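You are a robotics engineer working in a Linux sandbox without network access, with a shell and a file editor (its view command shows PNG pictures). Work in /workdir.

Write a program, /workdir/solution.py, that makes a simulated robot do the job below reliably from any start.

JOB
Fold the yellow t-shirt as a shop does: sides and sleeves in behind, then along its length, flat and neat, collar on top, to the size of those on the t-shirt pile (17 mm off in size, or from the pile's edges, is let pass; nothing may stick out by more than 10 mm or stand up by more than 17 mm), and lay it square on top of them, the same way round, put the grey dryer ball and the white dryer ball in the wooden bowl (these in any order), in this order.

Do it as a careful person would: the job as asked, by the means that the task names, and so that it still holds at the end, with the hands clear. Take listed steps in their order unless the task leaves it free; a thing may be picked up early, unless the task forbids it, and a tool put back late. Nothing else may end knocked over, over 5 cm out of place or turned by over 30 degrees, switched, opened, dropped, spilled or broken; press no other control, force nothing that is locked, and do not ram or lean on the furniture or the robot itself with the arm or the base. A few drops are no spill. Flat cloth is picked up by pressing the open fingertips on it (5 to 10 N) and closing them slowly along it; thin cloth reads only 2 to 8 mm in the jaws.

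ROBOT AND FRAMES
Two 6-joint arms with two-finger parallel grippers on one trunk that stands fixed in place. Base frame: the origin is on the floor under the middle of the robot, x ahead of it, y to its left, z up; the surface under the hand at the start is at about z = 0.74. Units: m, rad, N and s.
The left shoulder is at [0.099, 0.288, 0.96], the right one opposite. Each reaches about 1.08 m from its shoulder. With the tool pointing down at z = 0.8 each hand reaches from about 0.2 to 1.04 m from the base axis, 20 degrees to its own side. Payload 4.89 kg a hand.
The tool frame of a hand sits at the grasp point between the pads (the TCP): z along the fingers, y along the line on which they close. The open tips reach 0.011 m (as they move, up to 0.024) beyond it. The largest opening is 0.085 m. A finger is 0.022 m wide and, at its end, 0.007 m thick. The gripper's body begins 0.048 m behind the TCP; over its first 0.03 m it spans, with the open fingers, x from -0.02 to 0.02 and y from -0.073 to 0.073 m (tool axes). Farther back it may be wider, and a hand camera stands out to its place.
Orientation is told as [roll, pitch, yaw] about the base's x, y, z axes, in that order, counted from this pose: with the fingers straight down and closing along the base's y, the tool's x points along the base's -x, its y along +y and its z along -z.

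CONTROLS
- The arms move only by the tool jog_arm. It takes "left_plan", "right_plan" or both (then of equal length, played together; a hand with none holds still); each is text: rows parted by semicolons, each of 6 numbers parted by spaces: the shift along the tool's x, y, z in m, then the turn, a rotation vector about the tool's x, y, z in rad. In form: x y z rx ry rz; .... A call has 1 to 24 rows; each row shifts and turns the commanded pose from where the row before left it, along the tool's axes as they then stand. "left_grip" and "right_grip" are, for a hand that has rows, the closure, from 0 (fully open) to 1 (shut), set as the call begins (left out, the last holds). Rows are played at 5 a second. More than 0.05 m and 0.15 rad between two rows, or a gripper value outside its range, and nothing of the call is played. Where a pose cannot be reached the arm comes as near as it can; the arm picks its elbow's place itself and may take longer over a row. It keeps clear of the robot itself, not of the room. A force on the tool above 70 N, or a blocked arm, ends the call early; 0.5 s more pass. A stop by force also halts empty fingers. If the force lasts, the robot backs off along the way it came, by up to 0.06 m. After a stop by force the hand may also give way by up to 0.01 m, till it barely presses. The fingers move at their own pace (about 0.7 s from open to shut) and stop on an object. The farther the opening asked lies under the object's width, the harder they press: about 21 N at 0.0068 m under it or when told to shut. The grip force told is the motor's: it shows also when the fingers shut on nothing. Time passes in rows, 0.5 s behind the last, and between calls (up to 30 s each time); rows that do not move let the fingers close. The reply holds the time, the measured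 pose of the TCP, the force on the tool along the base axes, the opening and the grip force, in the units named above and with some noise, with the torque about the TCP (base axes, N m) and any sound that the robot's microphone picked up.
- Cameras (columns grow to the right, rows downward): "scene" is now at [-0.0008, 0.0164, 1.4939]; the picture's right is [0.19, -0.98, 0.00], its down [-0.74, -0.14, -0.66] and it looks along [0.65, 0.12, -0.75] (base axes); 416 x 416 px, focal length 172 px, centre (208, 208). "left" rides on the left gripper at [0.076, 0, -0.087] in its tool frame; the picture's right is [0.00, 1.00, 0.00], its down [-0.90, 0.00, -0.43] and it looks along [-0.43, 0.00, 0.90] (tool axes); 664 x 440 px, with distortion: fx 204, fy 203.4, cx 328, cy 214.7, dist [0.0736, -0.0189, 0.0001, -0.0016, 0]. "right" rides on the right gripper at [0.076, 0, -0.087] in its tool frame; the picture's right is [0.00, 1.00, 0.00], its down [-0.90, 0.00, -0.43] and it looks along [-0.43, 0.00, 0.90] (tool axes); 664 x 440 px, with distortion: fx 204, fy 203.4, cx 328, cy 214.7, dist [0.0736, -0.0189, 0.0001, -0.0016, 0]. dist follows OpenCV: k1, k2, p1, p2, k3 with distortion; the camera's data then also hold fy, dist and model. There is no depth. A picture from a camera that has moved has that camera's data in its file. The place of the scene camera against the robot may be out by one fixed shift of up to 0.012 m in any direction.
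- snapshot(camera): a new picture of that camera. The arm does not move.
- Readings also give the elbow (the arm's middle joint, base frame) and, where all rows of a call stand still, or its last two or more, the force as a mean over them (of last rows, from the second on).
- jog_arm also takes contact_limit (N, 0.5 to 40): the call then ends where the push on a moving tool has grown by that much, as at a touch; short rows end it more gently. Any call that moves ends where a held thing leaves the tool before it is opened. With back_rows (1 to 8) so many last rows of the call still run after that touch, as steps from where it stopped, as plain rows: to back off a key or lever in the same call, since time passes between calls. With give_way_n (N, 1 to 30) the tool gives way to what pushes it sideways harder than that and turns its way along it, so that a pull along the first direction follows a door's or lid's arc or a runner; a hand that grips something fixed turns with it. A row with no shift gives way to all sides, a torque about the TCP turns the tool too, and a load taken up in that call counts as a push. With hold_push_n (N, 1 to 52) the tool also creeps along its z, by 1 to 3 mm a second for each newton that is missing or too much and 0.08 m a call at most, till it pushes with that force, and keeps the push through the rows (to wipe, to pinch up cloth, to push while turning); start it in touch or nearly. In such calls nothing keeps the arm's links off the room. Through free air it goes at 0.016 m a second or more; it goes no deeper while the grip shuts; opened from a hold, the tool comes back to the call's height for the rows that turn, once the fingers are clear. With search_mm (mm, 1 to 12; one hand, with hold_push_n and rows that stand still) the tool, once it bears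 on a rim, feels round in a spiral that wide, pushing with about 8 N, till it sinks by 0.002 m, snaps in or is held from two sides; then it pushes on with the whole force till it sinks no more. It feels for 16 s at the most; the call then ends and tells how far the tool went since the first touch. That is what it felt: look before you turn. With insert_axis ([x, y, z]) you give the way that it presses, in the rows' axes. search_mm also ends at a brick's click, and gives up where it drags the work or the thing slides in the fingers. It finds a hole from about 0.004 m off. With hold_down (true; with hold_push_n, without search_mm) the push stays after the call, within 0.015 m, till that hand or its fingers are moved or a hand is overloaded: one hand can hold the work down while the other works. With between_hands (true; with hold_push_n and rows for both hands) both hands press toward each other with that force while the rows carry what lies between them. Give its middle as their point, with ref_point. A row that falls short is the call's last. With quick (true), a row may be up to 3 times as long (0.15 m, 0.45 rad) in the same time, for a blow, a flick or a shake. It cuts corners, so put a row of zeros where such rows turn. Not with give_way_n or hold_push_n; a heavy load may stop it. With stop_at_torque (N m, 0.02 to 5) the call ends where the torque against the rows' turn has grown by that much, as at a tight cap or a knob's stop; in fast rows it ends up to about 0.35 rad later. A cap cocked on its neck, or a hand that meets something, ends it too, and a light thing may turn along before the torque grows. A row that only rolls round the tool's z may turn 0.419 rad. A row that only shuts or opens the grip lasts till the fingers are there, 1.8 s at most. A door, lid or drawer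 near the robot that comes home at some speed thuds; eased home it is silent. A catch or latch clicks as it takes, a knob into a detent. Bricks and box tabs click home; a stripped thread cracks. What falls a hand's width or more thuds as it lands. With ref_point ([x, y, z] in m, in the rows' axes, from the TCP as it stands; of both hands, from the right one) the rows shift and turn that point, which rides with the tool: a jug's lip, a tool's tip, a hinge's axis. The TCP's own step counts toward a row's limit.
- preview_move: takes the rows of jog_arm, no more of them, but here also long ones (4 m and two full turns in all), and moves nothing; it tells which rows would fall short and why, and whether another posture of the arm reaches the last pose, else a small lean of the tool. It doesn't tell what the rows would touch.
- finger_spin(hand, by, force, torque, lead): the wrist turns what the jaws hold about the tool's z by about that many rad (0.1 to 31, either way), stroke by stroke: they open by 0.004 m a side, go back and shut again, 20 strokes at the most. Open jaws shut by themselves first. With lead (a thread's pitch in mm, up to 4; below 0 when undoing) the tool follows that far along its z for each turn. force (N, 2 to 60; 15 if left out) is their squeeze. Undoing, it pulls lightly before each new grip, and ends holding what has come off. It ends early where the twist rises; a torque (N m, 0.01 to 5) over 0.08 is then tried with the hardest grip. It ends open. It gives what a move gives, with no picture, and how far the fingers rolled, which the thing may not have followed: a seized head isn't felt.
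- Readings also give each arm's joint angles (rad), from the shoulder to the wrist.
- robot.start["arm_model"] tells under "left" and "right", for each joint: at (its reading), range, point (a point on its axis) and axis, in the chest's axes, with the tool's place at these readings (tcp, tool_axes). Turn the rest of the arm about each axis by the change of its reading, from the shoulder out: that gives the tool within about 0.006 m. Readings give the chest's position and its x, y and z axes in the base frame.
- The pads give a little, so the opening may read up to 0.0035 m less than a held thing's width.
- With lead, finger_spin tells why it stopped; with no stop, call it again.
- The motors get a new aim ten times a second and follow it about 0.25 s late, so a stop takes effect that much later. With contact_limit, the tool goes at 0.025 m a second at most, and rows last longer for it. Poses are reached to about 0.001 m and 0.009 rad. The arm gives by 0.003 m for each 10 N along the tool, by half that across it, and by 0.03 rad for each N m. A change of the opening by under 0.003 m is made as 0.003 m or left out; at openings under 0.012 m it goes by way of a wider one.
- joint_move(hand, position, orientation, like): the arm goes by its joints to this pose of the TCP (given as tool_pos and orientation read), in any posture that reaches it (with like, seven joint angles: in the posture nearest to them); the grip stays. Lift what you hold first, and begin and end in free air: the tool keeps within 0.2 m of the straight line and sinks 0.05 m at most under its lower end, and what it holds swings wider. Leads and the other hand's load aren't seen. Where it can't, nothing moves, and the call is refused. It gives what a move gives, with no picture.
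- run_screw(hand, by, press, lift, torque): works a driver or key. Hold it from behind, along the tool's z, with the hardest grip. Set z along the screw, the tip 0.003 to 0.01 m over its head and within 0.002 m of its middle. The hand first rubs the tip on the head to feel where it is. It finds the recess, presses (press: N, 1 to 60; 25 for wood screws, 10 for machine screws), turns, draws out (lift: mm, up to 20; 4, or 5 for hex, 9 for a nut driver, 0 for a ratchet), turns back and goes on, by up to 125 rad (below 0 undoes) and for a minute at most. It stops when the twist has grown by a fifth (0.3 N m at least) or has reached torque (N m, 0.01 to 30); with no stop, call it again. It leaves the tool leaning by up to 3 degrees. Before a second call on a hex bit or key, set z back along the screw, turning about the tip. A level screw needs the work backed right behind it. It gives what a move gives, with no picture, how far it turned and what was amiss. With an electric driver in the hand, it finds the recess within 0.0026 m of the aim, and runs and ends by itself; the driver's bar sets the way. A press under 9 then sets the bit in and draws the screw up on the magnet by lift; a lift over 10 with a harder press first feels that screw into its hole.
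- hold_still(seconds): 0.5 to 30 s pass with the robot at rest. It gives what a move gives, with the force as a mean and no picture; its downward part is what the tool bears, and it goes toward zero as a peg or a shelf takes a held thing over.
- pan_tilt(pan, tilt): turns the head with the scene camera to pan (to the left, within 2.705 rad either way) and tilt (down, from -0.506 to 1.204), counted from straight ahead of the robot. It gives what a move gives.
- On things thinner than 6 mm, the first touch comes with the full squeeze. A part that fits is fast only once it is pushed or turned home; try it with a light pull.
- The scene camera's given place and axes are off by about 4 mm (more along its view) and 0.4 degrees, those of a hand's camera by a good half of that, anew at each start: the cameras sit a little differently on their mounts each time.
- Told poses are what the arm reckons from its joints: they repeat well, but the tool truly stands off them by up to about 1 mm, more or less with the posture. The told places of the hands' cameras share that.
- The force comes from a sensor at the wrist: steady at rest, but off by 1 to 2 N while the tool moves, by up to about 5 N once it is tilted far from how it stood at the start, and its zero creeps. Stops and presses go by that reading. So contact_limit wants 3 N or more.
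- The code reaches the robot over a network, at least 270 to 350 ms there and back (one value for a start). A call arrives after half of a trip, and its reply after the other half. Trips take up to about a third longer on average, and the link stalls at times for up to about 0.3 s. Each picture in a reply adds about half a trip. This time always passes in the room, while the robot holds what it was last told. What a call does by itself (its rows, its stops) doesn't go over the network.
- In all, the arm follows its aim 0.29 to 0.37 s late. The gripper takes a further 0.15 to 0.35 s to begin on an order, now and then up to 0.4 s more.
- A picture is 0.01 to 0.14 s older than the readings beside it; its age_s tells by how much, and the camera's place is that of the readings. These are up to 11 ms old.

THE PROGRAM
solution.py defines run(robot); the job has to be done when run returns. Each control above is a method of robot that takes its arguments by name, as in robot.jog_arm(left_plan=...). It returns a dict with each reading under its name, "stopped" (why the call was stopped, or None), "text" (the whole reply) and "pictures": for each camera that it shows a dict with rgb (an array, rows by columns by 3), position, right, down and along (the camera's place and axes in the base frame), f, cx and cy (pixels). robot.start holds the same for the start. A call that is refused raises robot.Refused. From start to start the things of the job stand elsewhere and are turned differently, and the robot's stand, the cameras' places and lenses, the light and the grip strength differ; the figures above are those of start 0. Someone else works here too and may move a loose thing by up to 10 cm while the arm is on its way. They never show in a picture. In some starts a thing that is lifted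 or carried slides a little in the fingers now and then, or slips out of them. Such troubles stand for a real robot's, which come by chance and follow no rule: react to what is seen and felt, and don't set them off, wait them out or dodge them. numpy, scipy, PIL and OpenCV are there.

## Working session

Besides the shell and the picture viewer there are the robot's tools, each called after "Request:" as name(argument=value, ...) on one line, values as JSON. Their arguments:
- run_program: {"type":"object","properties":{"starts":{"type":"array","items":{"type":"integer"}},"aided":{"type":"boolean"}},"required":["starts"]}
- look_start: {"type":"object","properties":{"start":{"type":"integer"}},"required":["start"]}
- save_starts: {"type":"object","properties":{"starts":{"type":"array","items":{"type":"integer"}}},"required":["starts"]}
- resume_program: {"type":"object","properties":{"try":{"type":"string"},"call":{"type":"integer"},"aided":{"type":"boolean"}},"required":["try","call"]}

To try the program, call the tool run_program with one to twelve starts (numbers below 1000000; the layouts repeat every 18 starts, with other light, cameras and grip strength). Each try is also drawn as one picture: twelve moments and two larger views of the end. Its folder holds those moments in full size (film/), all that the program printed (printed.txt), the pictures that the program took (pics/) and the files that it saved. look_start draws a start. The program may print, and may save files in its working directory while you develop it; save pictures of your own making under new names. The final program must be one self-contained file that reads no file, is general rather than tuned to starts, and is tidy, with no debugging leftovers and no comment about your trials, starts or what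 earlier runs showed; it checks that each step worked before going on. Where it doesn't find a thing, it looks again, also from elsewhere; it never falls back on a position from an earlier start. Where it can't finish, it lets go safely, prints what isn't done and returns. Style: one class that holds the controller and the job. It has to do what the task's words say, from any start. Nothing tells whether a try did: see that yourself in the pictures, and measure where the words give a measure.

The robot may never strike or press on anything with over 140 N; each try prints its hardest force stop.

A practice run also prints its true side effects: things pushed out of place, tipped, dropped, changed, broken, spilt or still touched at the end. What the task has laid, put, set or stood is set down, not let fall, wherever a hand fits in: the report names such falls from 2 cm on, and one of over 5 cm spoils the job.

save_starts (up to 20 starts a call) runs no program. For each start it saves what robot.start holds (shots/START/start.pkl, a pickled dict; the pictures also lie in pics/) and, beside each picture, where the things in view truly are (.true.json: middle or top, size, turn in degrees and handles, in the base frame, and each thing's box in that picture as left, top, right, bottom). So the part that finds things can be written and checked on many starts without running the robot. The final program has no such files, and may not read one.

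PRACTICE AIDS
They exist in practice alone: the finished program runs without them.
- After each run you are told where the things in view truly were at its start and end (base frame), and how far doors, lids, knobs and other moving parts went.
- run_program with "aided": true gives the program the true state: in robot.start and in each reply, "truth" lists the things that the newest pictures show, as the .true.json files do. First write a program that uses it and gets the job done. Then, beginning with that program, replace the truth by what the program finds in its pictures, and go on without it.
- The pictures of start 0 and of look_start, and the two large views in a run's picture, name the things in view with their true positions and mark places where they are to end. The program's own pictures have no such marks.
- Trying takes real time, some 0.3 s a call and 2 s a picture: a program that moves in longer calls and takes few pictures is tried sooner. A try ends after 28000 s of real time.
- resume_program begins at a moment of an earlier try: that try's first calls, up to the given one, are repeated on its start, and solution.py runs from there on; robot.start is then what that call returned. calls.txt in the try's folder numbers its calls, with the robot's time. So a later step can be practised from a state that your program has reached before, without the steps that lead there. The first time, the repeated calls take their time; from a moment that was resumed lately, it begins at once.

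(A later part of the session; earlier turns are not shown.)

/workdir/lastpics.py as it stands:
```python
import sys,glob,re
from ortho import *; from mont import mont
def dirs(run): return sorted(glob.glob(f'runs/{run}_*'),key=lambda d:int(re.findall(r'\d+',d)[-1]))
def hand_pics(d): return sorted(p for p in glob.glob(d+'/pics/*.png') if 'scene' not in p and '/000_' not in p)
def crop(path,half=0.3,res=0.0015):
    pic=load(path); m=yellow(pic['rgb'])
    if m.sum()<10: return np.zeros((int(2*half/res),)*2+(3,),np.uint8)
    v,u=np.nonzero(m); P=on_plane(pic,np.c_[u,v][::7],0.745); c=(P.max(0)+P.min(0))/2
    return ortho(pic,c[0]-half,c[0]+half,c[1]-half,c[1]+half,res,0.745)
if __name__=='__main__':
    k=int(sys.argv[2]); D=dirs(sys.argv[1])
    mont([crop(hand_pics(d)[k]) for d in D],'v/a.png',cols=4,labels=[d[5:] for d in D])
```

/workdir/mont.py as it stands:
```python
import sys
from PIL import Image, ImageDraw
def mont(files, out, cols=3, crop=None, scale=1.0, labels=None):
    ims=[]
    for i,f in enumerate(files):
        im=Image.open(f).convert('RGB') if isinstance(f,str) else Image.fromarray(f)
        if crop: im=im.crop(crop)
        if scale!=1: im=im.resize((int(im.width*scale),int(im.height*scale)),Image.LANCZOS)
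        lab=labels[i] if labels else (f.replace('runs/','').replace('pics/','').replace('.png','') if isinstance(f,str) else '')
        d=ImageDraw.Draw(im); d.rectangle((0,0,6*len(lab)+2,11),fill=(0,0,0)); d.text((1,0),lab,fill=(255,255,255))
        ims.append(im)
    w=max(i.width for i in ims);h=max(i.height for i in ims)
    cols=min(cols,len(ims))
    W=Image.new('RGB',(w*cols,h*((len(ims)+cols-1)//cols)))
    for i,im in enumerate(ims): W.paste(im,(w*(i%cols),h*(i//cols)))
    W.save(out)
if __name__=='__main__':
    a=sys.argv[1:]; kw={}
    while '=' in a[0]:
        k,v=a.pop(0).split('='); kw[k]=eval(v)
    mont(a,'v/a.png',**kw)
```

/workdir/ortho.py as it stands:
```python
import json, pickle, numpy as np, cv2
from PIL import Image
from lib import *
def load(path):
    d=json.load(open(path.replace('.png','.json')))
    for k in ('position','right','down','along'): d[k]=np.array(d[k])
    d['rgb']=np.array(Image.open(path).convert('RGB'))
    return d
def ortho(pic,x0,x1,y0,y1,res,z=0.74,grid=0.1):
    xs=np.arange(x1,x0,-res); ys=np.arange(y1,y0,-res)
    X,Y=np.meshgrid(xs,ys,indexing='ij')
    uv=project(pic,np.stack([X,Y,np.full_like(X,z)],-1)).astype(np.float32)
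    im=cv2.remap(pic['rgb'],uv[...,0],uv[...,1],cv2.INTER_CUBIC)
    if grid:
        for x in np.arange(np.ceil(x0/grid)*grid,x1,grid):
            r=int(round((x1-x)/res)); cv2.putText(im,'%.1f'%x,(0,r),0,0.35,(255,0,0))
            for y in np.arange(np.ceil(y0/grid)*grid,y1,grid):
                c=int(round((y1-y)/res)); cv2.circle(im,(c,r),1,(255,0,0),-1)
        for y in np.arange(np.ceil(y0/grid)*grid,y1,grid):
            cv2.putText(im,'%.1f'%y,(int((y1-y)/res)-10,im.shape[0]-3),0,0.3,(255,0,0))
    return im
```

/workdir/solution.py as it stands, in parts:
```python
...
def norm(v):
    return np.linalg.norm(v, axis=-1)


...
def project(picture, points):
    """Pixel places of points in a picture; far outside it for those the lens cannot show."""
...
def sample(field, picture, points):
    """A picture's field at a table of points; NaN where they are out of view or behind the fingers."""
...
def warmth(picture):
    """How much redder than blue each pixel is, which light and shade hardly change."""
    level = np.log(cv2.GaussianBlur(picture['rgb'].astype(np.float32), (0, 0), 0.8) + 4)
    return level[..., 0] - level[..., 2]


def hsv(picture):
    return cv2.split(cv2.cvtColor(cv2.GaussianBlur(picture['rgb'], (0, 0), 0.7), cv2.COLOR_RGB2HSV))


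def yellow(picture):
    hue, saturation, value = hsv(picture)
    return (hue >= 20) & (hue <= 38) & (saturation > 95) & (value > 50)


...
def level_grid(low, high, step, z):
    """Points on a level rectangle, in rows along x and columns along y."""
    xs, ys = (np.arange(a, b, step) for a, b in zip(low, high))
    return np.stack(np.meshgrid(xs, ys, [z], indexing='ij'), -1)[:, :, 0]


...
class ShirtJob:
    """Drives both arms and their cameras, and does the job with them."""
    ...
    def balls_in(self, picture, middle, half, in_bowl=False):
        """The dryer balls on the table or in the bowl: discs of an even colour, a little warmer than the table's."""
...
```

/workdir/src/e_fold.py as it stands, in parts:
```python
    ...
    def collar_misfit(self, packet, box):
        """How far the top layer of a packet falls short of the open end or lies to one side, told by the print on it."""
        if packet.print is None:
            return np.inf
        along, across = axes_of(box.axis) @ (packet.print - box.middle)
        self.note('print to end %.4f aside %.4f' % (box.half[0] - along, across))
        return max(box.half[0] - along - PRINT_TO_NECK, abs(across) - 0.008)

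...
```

```bash
cd /workdir; export OMP_NUM_THREADS=1 OPENBLAS_NUM_THREADS=1; cat > inbowl.py <<'E'
import pickle,re,glob,sys
exec(open('solution.py').read())
from ortho import load
from lastpics import hand_pics
from mont import mont
class R: start=pickle.load(open('shots/17/start.pkl','rb'))
c=ShirtJob(R); c.bounds=np.array([[0.2,-1.0],[1.3,0.6]])
ims=[];Ls=[]
for f in sorted(glob.glob('runs/0*/log.txt')):
    d=f[:-8]; T=open(f).read()
    if "inside" not in T: continue
    H=hand_pics(d); bowl=None
    for m in re.finditer(r'PIC#(\d+) (\w+)\n((?:      .*\n)*)',T):
        k=int(m[1]); b=re.findall(r'wooden bowl (\[.*\])',m[3]); balls=[np.array(eval(x)) for x in re.findall(r'dryer ball (\[.*\])',m[3])]
        if b: bowl=np.array(eval(b[0]))
        if bowl is None or k>=len(H): continue
        ins=[x for x in balls if norm(x[:2]-bowl[:2])<0.06 and x[2]<0.79]
        if not ins: continue
        pic=load(H[k]); pic={**pic,**{a:np.array(pic[a]) for a in ('position','right','down','along')}}
        if pic['position'][2]>1.06 or norm(pic['position'][:2]-bowl[:2])>0.15: continue
        found=c.balls_in(pic,bowl[:2],0.05,True)
        ok=len(found)==len(ins)
        print(d[5:],k,len(ins),len(found),[round(min(norm(x.middle-y[:2]) for y in ins),4) for x in found],'' if ok else 'BAD')
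        if not ok or len(ins)==2 and len(ims)<12:
            u,v=project(pic,bowl).astype(int); ims.append(cv2.resize(pic['rgb'][max(v-80,0):v+80,u-80:u+80],None,fx=2,fy=2)); Ls.append('%s %d %d/%d'%(d[5:],k,len(found),len(ins)))
mont(ims,'v/a.png',cols=5,labels=Ls)
E
python3 inbowl.py
```

```text
019_start0 13 1 1 [np.float64(0.0006)] 
019_start0 14 2 2 [np.float64(0.005), np.float64(0.001)] 
019_start1 13 1 1 [np.float64(0.0043)] 
019_start1 14 2 2 [np.float64(0.0058), np.float64(0.0036)] 
019_start13 13 1 1 [np.float64(0.0065)] 
019_start13 14 2 2 [np.float64(0.0044), np.float64(0.0029)] 
019_start14 14 1 1 [np.float64(0.0024)] 
019_start14 15 2 2 [np.float64(0.0056), np.float64(0.0033)] 
019_start15 12 1 1 [np.float64(0.0005)] 
019_start15 13 1 1 [np.float64(0.0026)] 
019_start15 16 1 1 [np.float64(0.0026)] 
019_start15 17 2 2 [np.float64(0.0009), np.float64(0.0042)] 
019_start17 13 1 1 [np.float64(0.005)] 
019_start17 14 2 2 [np.float64(0.008), np.float64(0.0057)] 
019_start2 14 1 1 [np.float64(0.0007)] 
019_start2 15 2 2 [np.float64(0.0062), np.float64(0.0027)] 
019_start3 12 1 1 [np.float64(0.0016)] 
019_start3 13 2 2 [np.float64(0.0051), np.float64(0.0029)] 
019_start5 13 1 1 [np.float64(0.0023)] 
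019_start5 14 2 2 [np.float64(0.0052), np.float64(0.0047)] 
019_start6 13 1 1 [np.float64(0.0026)] 
019_start6 14 2 2 [np.float64(0.0027), np.float64(0.0025)] 
019_start9 14 1 1 [np.float64(0.0005)] 
019_start9 15 2 2 [np.float64(0.0053), np.float64(0.0037)] 
023_start1 26 1 1 [np.float64(0.0039)] 
023_start1 27 2 2 [np.float64(0.0061), np.float64(0.0027)] 
023_start10 28 1 1 [np.float64(0.0055)] 
023_start10 29 2 2 [np.float64(0.0075), np.float64(0.0044)] 
023_start11 24 1 1 [np.float64(0.0015)] 
023_start11 25 2 2 [np.float64(0.0026), np.float64(0.0057)] 
023_start13 39 1 1 [np.float64(0.0059)] 
023_start13 40 2 2 [np.float64(0.0033), np.float64(0.0031)] 
023_start17 29 1 1 [np.float64(0.0035)] 
023_start17 30 2 2 [np.float64(0.0081), np.float64(0.0053)] 
023_start18 29 1 1 [np.float64(0.001)] 
023_start18 30 2 2 [np.float64(0.0042), np.float64(0.0025)] 
023_start3 25 1 1 [np.float64(0.0014)] 
023_start3 26 2 2 [np.float64(0.0044), np.float64(0.0033)] 
023_start4 29 1 1 [np.float64(0.0019)] 
023_start4 30 2 2 [np.float64(0.0046), np.float64(0.0043)] 
023_start6 32 1 1 [np.float64(0.0047)] 
023_start6 33 2 2 [np.float64(0.0041), np.float64(0.0033)] 
023_start7 36 1 1 [np.float64(0.0059)] 
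023_start7 37 2 2 [np.float64(0.0085), np.float64(0.004)] 
023_start9 30 1 1 [np.float64(0.0023)] 
023_start9 31 2 2 [np.float64(0.0066), np.float64(0.0029)] 
025_start25 38 1 1 [np.float64(0.0026)] 
025_start25 39 2 0 [] BAD
025_start25 40 2 0 [] BAD
025_start25 50 2 0 [] BAD
025_start5 38 1 1 [np.float64(0.0015)] 
025_start5 39 2 2 [np.float64(0.0051), np.float64(0.004)] 
```

View /workdir/v/a.png

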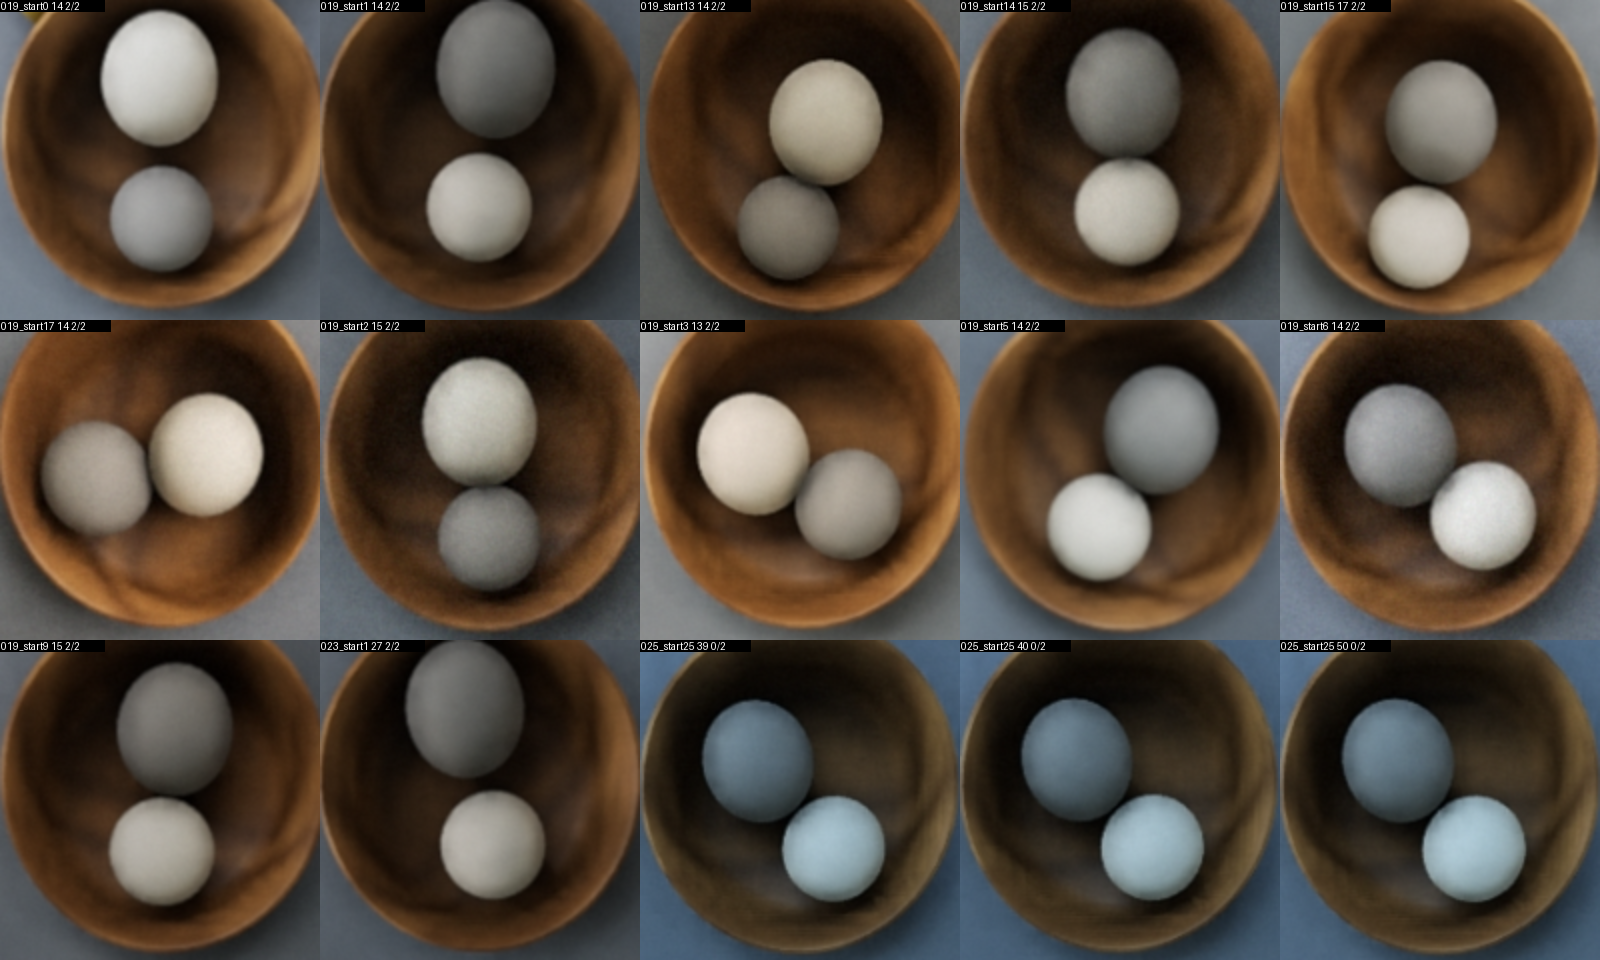

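```bash
cd /workdir; export OMP_NUM_THREADS=1 OPENBLAS_NUM_THREADS=1; cat > cast.py <<'E'
import pickle,re,glob,sys
exec(open('solution.py').read())
from ortho import load
from lastpics import hand_pics
from multiprocessing import Pool
def one(d):
    T=open(d+'/log.txt').read(); m=re.search(r'SURVEY (\[\[.*?\]\])',T)
    if not m: return None
    B=np.array(eval(m[1])); H=hand_pics(d); out={'left':[],'right':[]}
    for k,p in enumerate(H):
        pic=load(p); pic={**pic,**{a:np.array(pic[a]) for a in ('position','right','down','along')}}
        t=sample(warmth(pic),pic,level_grid(*B,0.01,0.74)); t=t[np.isfinite(t)]
        if len(t)<50: continue
        h,e=np.histogram(t,np.arange(-1.5,2,0.05)); h=np.convolve(h,[1,2,3,2,1],'same'); mode=e[h.argmax()]+0.025
        y=yellow(pic); hs=hsv(pic); wide=(hs[0]>12)&(hs[0]<55)&(hs[1]>60)&(hs[2]>50); core=cv2.erode(np.uint8(y),np.ones((5,5),np.uint8))>0
        out['left' if 'left' in p else 'right'].append((mode,np.median(t),(np.abs(t-mode)<0.15).mean(),np.median(hs[0][core]) if core.sum()>800 else np.nan,np.median(hs[1][core]) if core.sum()>800 else np.nan))
    return d,{h:np.array(v) for h,v in out.items()}
if __name__=='__main__':
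    R=[r for r in Pool(2).map(one,sorted(glob.glob('runs/02[2-5]*'))) if r]
    for d,o in R:
        print(d[5:].ljust(13),*['%s mode %.2f..%.2f med-mode %.2f share>=%.2f hue %s sat>=%s |'%(h[0],v[:,0].min(),v[:,0].max(),np.abs(v[:,1]-v[:,0]).max(),v[:,2].min(),(np.nanmin(v[:,3]).round(),np.nanmax(v[:,3]).round()).__repr__().replace('np.float64','').replace('.0',''),np.nanmin(v[:,4])) for h,v in o.items() if len(v)])
E
python3 cast.py 2>/dev/null
```

```text
022_start0    l mode -0.12..-0.12 med-mode 0.02 share>=0.77 hue ((24), (25)) sat>=161.0 | r mode -0.17..-0.12 med-mode 0.05 share>=0.62 hue ((25), (26)) sat>=157.0 |
022_start11   l mode -0.17..-0.12 med-mode 0.02 share>=0.76 hue ((23), (24)) sat>=173.0 | r mode -0.17..-0.17 med-mode 0.03 share>=0.64 hue ((25), (25)) sat>=169.0 |
022_start12   l mode -0.02..-0.02 med-mode 0.00 share>=0.79 hue ((23), (24)) sat>=179.0 | r mode -0.02..0.03 med-mode 0.04 share>=0.57 hue ((23), (25)) sat>=170.0 |
022_start14   l mode -0.12..-0.12 med-mode 0.02 share>=0.81 hue ((24), (24)) sat>=171.0 | r mode -0.22..-0.22 med-mode 0.03 share>=0.59 hue ((26), (26)) sat>=158.0 |
022_start15   l mode -0.07..-0.07 med-mode 0.02 share>=0.76 hue ((24), (25)) sat>=166.0 | r mode -0.12..-0.12 med-mode 0.02 share>=0.55 hue ((25), (26)) sat>=150.0 |
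022_start16   l mode -0.17..-0.12 med-mode 0.03 share>=0.81 hue ((24), (25)) sat>=177.0 | r mode -0.02..-0.02 med-mode 0.02 share>=0.62 hue ((22), (23)) sat>=185.0 |
022_start18   l mode -0.17..-0.17 med-mode 0.02 share>=0.76 hue ((23), (24)) sat>=178.0 | r mode -0.07..-0.07 med-mode 0.03 share>=0.62 hue ((21), (22)) sat>=178.0 |
022_start2    l mode -0.12..-0.12 med-mode 0.02 share>=0.78 hue ((24), (24)) sat>=178.0 | r mode -0.12..-0.12 med-mode 0.03 share>=0.59 hue ((24), (24)) sat>=175.0 |
022_start26   l mode -0.17..-0.12 med-mode 0.03 share>=0.78 hue ((24), (24)) sat>=172.0 | r mode -0.17..-0.12 med-mode 0.03 share>=0.58 hue ((24), (25)) sat>=165.0 |
022_start30   l mode -0.17..-0.12 med-mode 0.03 share>=0.78 hue ((24), (25)) sat>=169.0 | r mode -0.17..-0.12 med-mode 0.05 share>=0.59 hue ((23), (24)) sat>=163.0 |
022_start33   l mode -0.12..-0.12 med-mode 0.01 share>=0.76 hue ((24), (24)) sat>=173.0 | r mode -0.17..-0.17 med-mode 0.04 share>=0.58 hue ((24), (25)) sat>=165.0 |
022_start8    l mode -0.27..-0.27 med-mode 0.03 share>=0.78 hue ((24), (25)) sat>=170.0 | r mode -0.37..-0.32 med-mode 0.04 share>=0.58 hue ((27), (28)) sat>=149.0 |
023_start1    l mode -0.17..-0.17 med-mode 0.02 share>=0.68 hue ((23), (24)) sat>=171.0 | r mode -0.22..-0.22 med-mode 0.03 share>=0.62 hue ((25), (26)) sat>=159.0 |
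023_start10   l mode -0.12..-0.12 med-mode 0.02 share>=0.70 hue ((24), (25)) sat>=174.0 | r mode -0.17..-0.17 med-mode 0.03 share>=0.55 hue ((24), (25)) sat>=171.0 |
023_start11   l mode -0.17..-0.12 med-mode 0.03 share>=0.73 hue ((23), (24)) sat>=173.0 | r mode -0.17..-0.17 med-mode 0.04 share>=0.57 hue ((24), (25)) sat>=164.0 |
023_start13   l mode -0.02..0.03 med-mode 0.04 share>=0.58 hue ((22), (23)) sat>=182.0 | r mode -0.07..-0.07 med-mode 0.03 share>=0.64 hue ((23), (25)) sat>=183.0 |
023_start17   l mode -0.02..0.03 med-mode 0.03 share>=0.65 hue ((23), (24)) sat>=170.0 | r mode -0.02..-0.02 med-mode 0.01 share>=0.60 hue ((23), (25)) sat>=171.0 |
023_start18   l mode -0.17..-0.17 med-mode 0.03 share>=0.76 hue ((23), (24)) sat>=167.0 | r mode -0.07..-0.02 med-mode 0.04 share>=0.53 hue ((22), (22)) sat>=177.0 |
023_start3    l mode -0.02..-0.02 med-mode 0.01 share>=0.73 hue ((23), (24)) sat>=167.0 | r mode -0.02..0.03 med-mode 0.05 share>=0.62 hue ((23), (24)) sat>=168.0 |
023_start4    l mode -0.12..-0.07 med-mode 0.03 share>=0.68 hue ((24), (25)) sat>=176.0 | r mode -0.02..0.03 med-mode 0.02 share>=0.56 hue ((22), (23)) sat>=180.0 |
023_start5    l mode -0.22..-0.17 med-mode 0.03 share>=0.62 hue ((25), (25)) sat>=159.0 | r mode -0.27..-0.22 med-mode 0.04 share>=0.50 hue ((25), (26)) sat>=148.0 |
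023_start6    l mode -0.17..-0.17 med-mode 0.02 share>=0.80 hue ((24), (25)) sat>=154.0 | r mode -0.17..-0.17 med-mode 0.03 share>=0.63 hue ((24), (26)) sat>=149.0 |
023_start7    l mode -0.12..-0.12 med-mode 0.05 share>=0.56 hue ((21), (23)) sat>=178.0 | r mode -0.22..-0.17 med-mode 0.03 share>=0.56 hue ((24), (25)) sat>=176.0 |
023_start9    l mode -0.12..-0.12 med-mode 0.02 share>=0.70 hue ((23), (24)) sat>=173.0 | r mode -0.17..-0.17 med-mode 0.02 share>=0.58 hue ((24), (25)) sat>=173.0 |
024_start103  l mode -0.12..-0.12 med-mode 0.02 share>=0.86 hue ((24), (24)) sat>=176.0 | r mode -0.17..-0.17 med-mode 0.02 share>=0.77 hue ((24), (24)) sat>=170.0 |
024_start13   l mode -0.02..-0.02 med-mode 0.02 share>=0.85 hue ((22), (22)) sat>=193.0 | r mode -0.07..-0.07 med-mode 0.01 share>=0.76 hue ((24), (24)) sat>=184.0 |
024_start25   l mode -0.47..-0.47 med-mode 0.01 share>=0.87 hue ((30), (30)) sat>=155.0 | r mode -0.22..-0.22 med-mode 0.01 share>=0.78 hue ((24), (24)) sat>=171.0 |
024_start31   l mode -0.22..-0.22 med-mode 0.02 share>=0.86 hue ((26), (26)) sat>=177.0 | r mode -0.12..-0.07 med-mode 0.03 share>=0.76 hue ((23), (24)) sat>=189.0 |
024_start43   l mode -0.22..-0.22 med-mode 0.03 share>=0.86 hue ((24), (24)) sat>=176.0 | r mode -0.12..-0.12 med-mode 0.03 share>=0.80 hue ((24), (24)) sat>=181.0 |
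024_start49   l mode 0.03..0.03 med-mode 0.02 share>=0.85 hue ((23), (23)) sat>=188.0 | r mode -0.02..-0.02 med-mode 0.01 share>=0.77 hue ((23), (23)) sat>=187.0 |
024_start61   l mode -0.07..-0.07 med-mode 0.01 share>=0.87 hue ((24), (25)) sat>=171.0 | r mode -0.07..-0.07 med-mode 0.01 share>=0.80 hue ((24), (25)) sat>=167.0 |
024_start67   l mode -0.22..-0.22 med-mode 0.02 share>=0.86 hue ((25), (25)) sat>=161.0 | r mode -0.27..-0.22 med-mode 0.02 share>=0.76 hue ((25), (25)) sat>=158.0 |
024_start7    l mode -0.12..-0.12 med-mode 0.00 share>=0.87 hue ((23), (23)) sat>=189.0 | r mode -0.22..-0.22 med-mode 0.02 share>=0.79 hue ((24), (24)) sat>=182.0 |
024_start79   l mode -0.22..-0.22 med-mode 0.01 share>=0.87 hue ((25), (25)) sat>=172.0 | r mode -0.27..-0.27 med-mode 0.02 share>=0.81 hue ((25), (26)) sat>=161.0 |
024_start85   l mode -0.22..-0.22 med-mode 0.02 share>=0.87 hue ((27), (27)) sat>=157.0 | r mode -0.27..-0.22 med-mode 0.02 share>=0.76 hue ((27), (27)) sat>=156.0 |
024_start97   l mode -0.12..-0.12 med-mode 0.01 share>=0.87 hue ((23), (23)) sat>=187.0 | r mode -0.12..-0.12 med-mode 0.01 share>=0.78 hue ((24), (24)) sat>=182.0 |
025_start1    l mode -0.17..-0.17 med-mode 0.02 share>=0.81 hue ((22), (24)) sat>=164.5 | r mode -0.22..-0.22 med-mode 0.03 share>=0.64 hue ((24), (26)) sat>=157.0 |
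025_start10   l mode -0.12..-0.12 med-mode 0.01 share>=0.78 hue ((23), (25)) sat>=178.0 | r mode -0.17..-0.17 med-mode 0.01 share>=0.60 hue ((23), (25)) sat>=169.0 |
025_start13   l mode -0.02..0.03 med-mode 0.03 share>=0.63 hue ((21), (23)) sat>=180.0 | r mode -0.07..-0.07 med-mode 0.02 share>=0.63 hue ((22), (25)) sat>=182.0 |
025_start17   l mode -0.02..-0.02 med-mode 0.03 share>=0.73 hue ((21), (24)) sat>=177.0 | r mode -0.02..-0.02 med-mode 0.01 share>=0.59 hue ((23), (25)) sat>=173.0 |
025_start2    l mode -0.12..-0.12 med-mode 0.02 share>=0.78 hue ((22), (24)) sat>=178.0 | r mode -0.12..-0.12 med-mode 0.03 share>=0.56 hue ((22), (24)) sat>=174.0 |
025_start25   l mode -0.47..-0.47 med-mode 0.02 share>=0.58 hue ((28), (32)) sat>=136.0 | r mode -0.22..-0.22 med-mode 0.02 share>=0.65 hue ((23), (25)) sat>=163.0 |
025_start3    l mode -0.02..-0.02 med-mode 0.02 share>=0.76 hue ((22), (24)) sat>=160.0 | r mode -0.02..0.03 med-mode 0.06 share>=0.59 hue ((22), (24)) sat>=169.0 |
025_start35   l mode -0.12..-0.07 med-mode 0.03 share>=0.76 hue ((21), (23)) sat>=176.0 | r mode -0.07..-0.07 med-mode 0.02 share>=0.59 hue ((21), (23)) sat>=186.0 |
025_start4    l mode -0.12..-0.07 med-mode 0.03 share>=0.78 hue ((22), (25)) sat>=172.0 | r mode -0.02..0.03 med-mode 0.02 share>=0.54 hue ((21), (23)) sat>=180.0 |
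025_start5    l mode -0.22..-0.17 med-mode 0.03 share>=0.76 hue ((23), (26)) sat>=157.0 | r mode -0.27..-0.22 med-mode 0.05 share>=0.60 hue ((24), (27)) sat>=153.0 |
025_start7    l mode -0.12..-0.12 med-mode 0.05 share>=0.56 hue ((21), (23)) sat>=178.0 | r mode -0.22..-0.17 med-mode 0.04 share>=0.64 hue ((23), (25)) sat>=179.0 |
025_start9    l mode -0.12..-0.12 med-mode 0.03 share>=0.77 hue ((21), (23)) sat>=183.0 | r mode -0.17..-0.17 med-mode 0.03 share>=0.54 hue ((23), (25)) sat>=174.0 |
```

```bash
cd /workdir; export OMP_NUM_THREADS=1 OPENBLAS_NUM_THREADS=1; for s in 5 7 13 25 35 9 1 3 4 2 10; do echo "$s $(head -1 runs/025_start$s/log.txt | cut -c17-50) $(grep '^box\|print to\|HEIGHT\|^beyond' runs/025_start$s/log.txt | sed 's/widths.*//; s/print to end/P/; s/aside.*//; s/beyond far,left . near,right/B/; s/size.*//' | uniq | awk '/^B/{if(b++)next} {print}' | tr '\n' ' ' | cut -c1-330)"; done; python3 seen2.py 025 '[10,3,5,25,4,13]' '[2,3,4,-1]' 0.0013 8 0.155
```

```text
5  'bulge2': 0.7, 'inward': True, 'd box [0.4391 0.1595]  box [0.209  0.1658]  P 0.1368  B [[0.0058, 0.004], [-0.0087, -0.0131]]  box [0.2185 0.1626]  HEIGHT 0.034 box [0.2194 0.1618]  HEIGHT 0.033 P 0.1435  box [0.2197 0.1621]  box [0.2245 0.1616]  
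7  'bulge2': 0.6, 'inward': True, 'd box [0.4516 0.1824]  box [0.2264 0.1928]  P 0.1633  B [[0.0106, -0.0022], [-0.0179, 0.0222]]  box [0.2165 0.1804]  HEIGHT 0.046 box [0.2176 0.182 ]  HEIGHT 0.04 P 0.1491  box [0.2152 0.1828]  box [0.2129 0.1824]  box [0.2155 0.182 ]  box [0.2174 0.1814]  box [0.2164 0.1789]  
13  'bulge2': 0.7, 'inward': True, 'd box [0.4456 0.1742]  box [0.2271 0.1826]  P 0.1538  B [[-0.0063, -0.0024], [0.0051, 0.0023]]  box [0.2227 0.1793]  HEIGHT 0.04 box [0.2242 0.1797]  HEIGHT 0.036 P 0.1461  box [0.2236 0.1793]  box [0.2231 0.1783]  box [0.2224 0.1783]  
25  'bulge2': 0.6, 'inward': True, 'd box [0.4393 0.1727]  box [0.228  0.1831]  P 0.1575  B [[0.0009, 0.0056], [0.0062, 0.0015]]  box [0.229  0.1802]  HEIGHT 0.035 box [0.2279 0.1812]  HEIGHT 0.034 P 0.1514  box [0.2283 0.1807]  box [0.2325 0.183 ]  box [0.2279 0.1788]  box [0.229  0.1776]  box [0.2296 0.1753]  
35  'bulge2': 0.6, 'inward': False, ' box [0.4403 0.1599]  box [0.1715 0.1565]  box [0.2172 0.1638]  P 0.1492  B [[-0.0046, -0.0017], [0.0025, -0.0134]]  box [0.2194 0.1601]  HEIGHT 0.033 box [0.2181 0.1601]  HEIGHT 0.034 P 0.1438  
9  'bulge2': 0.7, 'inward': True, 'd box [0.4413 0.172 ]  box [0.2262 0.1702]  P 0.1489  B [[-0.0054, -0.0032], [-0.0038, -0.0082]]  box [0.2129 0.1674]  HEIGHT 0.035 box [0.2143 0.1696]  HEIGHT 0.036 P 0.1361  box [0.437 0.179]  box [0.2269 0.1838]  P 0.1556  
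1  'bulge2': 0.6, 'inward': True, 'd box [0.446  0.1687]  box [0.2274 0.167 ]  P 0.1623  B [[0.0003, 0.0198], [-0.0009, -0.0132]]  box [0.222  0.1694]  HEIGHT 0.044 box [0.2234 0.169 ]  HEIGHT 0.042 P 0.1434  
3  'bulge2': 0.7, 'inward': True, 'd box [0.4339 0.1761]  box [0.2075 0.1776]  P 0.1405  B [[0.0106, 0.0076], [-0.0111, -0.0024]]  box [0.2216 0.1776]  HEIGHT 0.033 box [0.2228 0.1799]  HEIGHT 0.028 P 0.1478  
4  'bulge2': 0.6, 'inward': True, 'd box [0.4482 0.1797]  box [0.2232 0.186 ]  P 0.1562  B [[0.0001, 0.003], [0.0024, 0.0054]]  box [0.223  0.1844]  HEIGHT 0.028 P 0.1562  box [0.4483 0.1777]  box [0.2227 0.1831]  P 0.1588  box [0.216  0.1789]  HEIGHT 0.036 box [0.2181 0.1783]  HEIGHT 0.035 P 0.1470  
2  'bulge2': 0.7, 'inward': False, ' box [0.4453 0.1669]  box [0.2332 0.1676]  P 0.1548  B [[0.0007, 0.0713], [0.0443, -0.0025]]  box [0.2655 0.2116]  HEIGHT 0.042 box [0.2654 0.2121]  HEIGHT 0.042 
10  'bulge2': 0.6, 'inward': False, ' box [0.4383 0.174 ]  box [0.2057 0.1799]  P 0.1307  B [[0.0053, -0.0044], [-0.0038, 0.0021]]  box [0.2229 0.1745]  HEIGHT 0.025 P 0.1479  box [0.4384 0.1847]  box [0.2169 0.1938]  P 0.1487  box [0.2164 0.1887]  HEIGHT 0.027 P 0.1451  
```

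View /workdir/v/a.png

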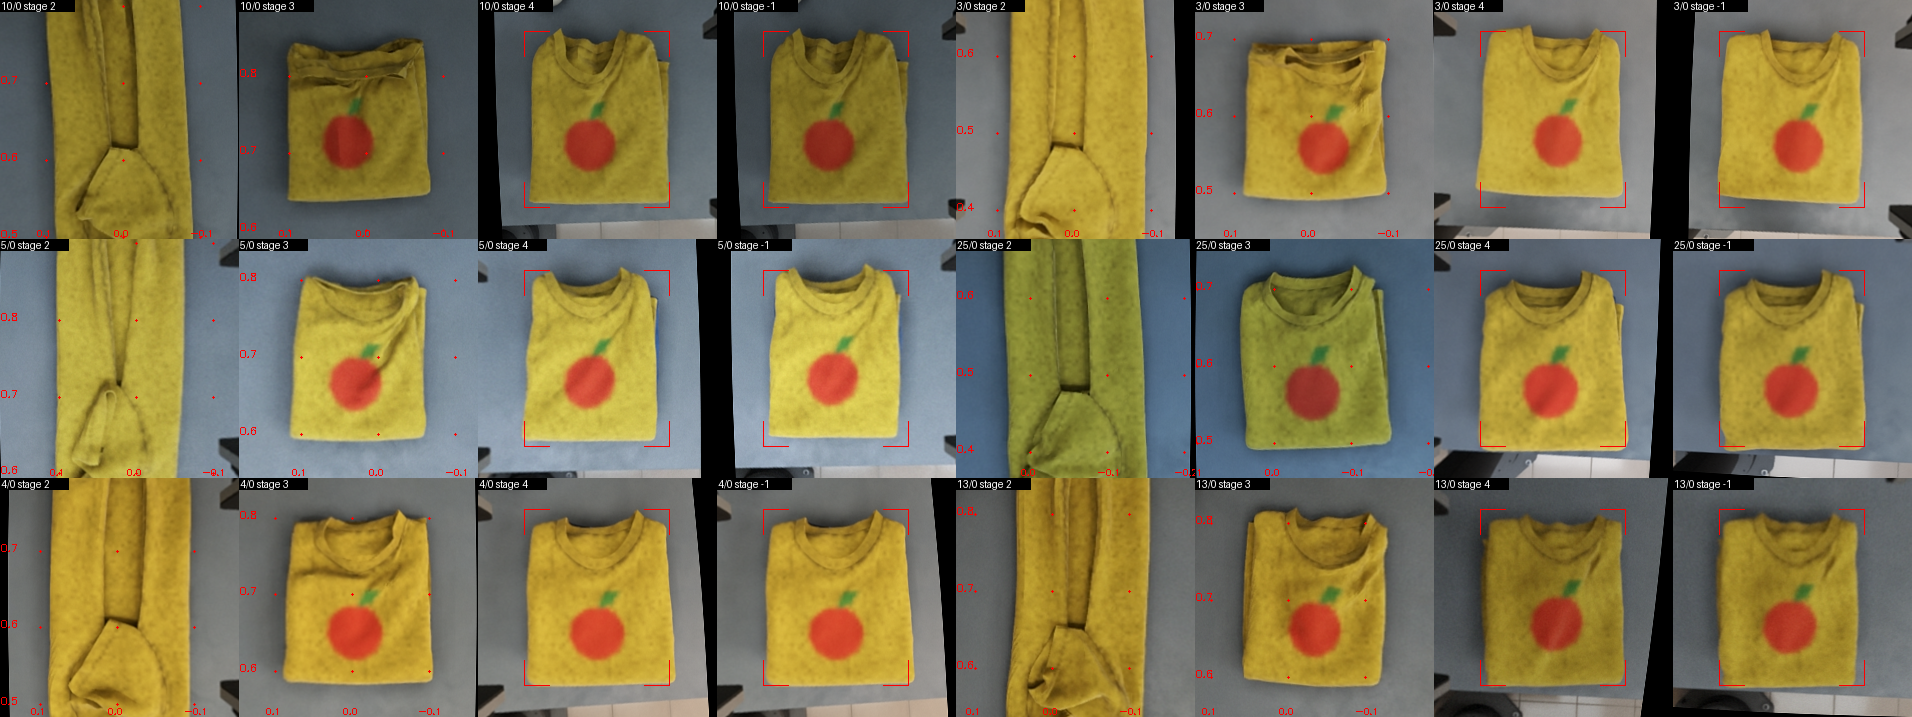

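```bash
cd /workdir; export OMP_NUM_THREADS=1 OPENBLAS_NUM_THREADS=1; cat > cast2.py <<'E'
import pickle,re,glob,sys
exec(open('solution.py').read())
from ortho import load
from lastpics import hand_pics
def P(p):
    pic=load(p); return {**pic,**{a:np.array(pic[a]) for a in ('position','right','down','along')}}
seen=set(); out=[]
for d in sorted(glob.glob('runs/02[2-5]*')):
    s=d.split('start')[1]
    if s in seen: continue
    seen.add(s); grid=level_grid((0.58,-0.45),(0.95,0.25),0.005,0.74)
    for p in hand_pics(d)[:2]:
        pic=P(p); col=np.array([np.nanmedian(sample(pic['rgb'][...,i],pic,grid)) for i in range(3)])
        w=sample(warmth(pic),pic,grid); 
        core=cv2.erode(np.uint8(yellow(pic)),np.ones((3,3),np.uint8))>0; y=np.median(pic['rgb'][core],0) if core.sum()>100 else np.full(3,np.nan)
        out.append(np.r_[col/col[1],col[1],(y/col)/(y/col)[1],(np.abs(w-np.nanmedian(w))<0.1).mean()])
out=np.array(out); np.set_printoptions(precision=3,suppress=True)
print(len(out)); print('mean',np.nanmean(out,0)); print('sd',np.nanstd(out,0)); print('min',np.nanmin(out,0)); print('max',np.nanmax(out,0))
E
python3 cast2.py 2>/dev/null
```

```text
66
mean [  0.92    1.      1.058 126.844   1.249   1.      0.351   0.496]
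sd [ 0.044  0.     0.058 22.066  0.039  0.     0.026  0.043]
min [ 0.763  1.     0.915 73.81   1.165  1.     0.296  0.399]
max [  0.997   1.      1.238 171.217   1.333   1.      0.407   0.549]
```

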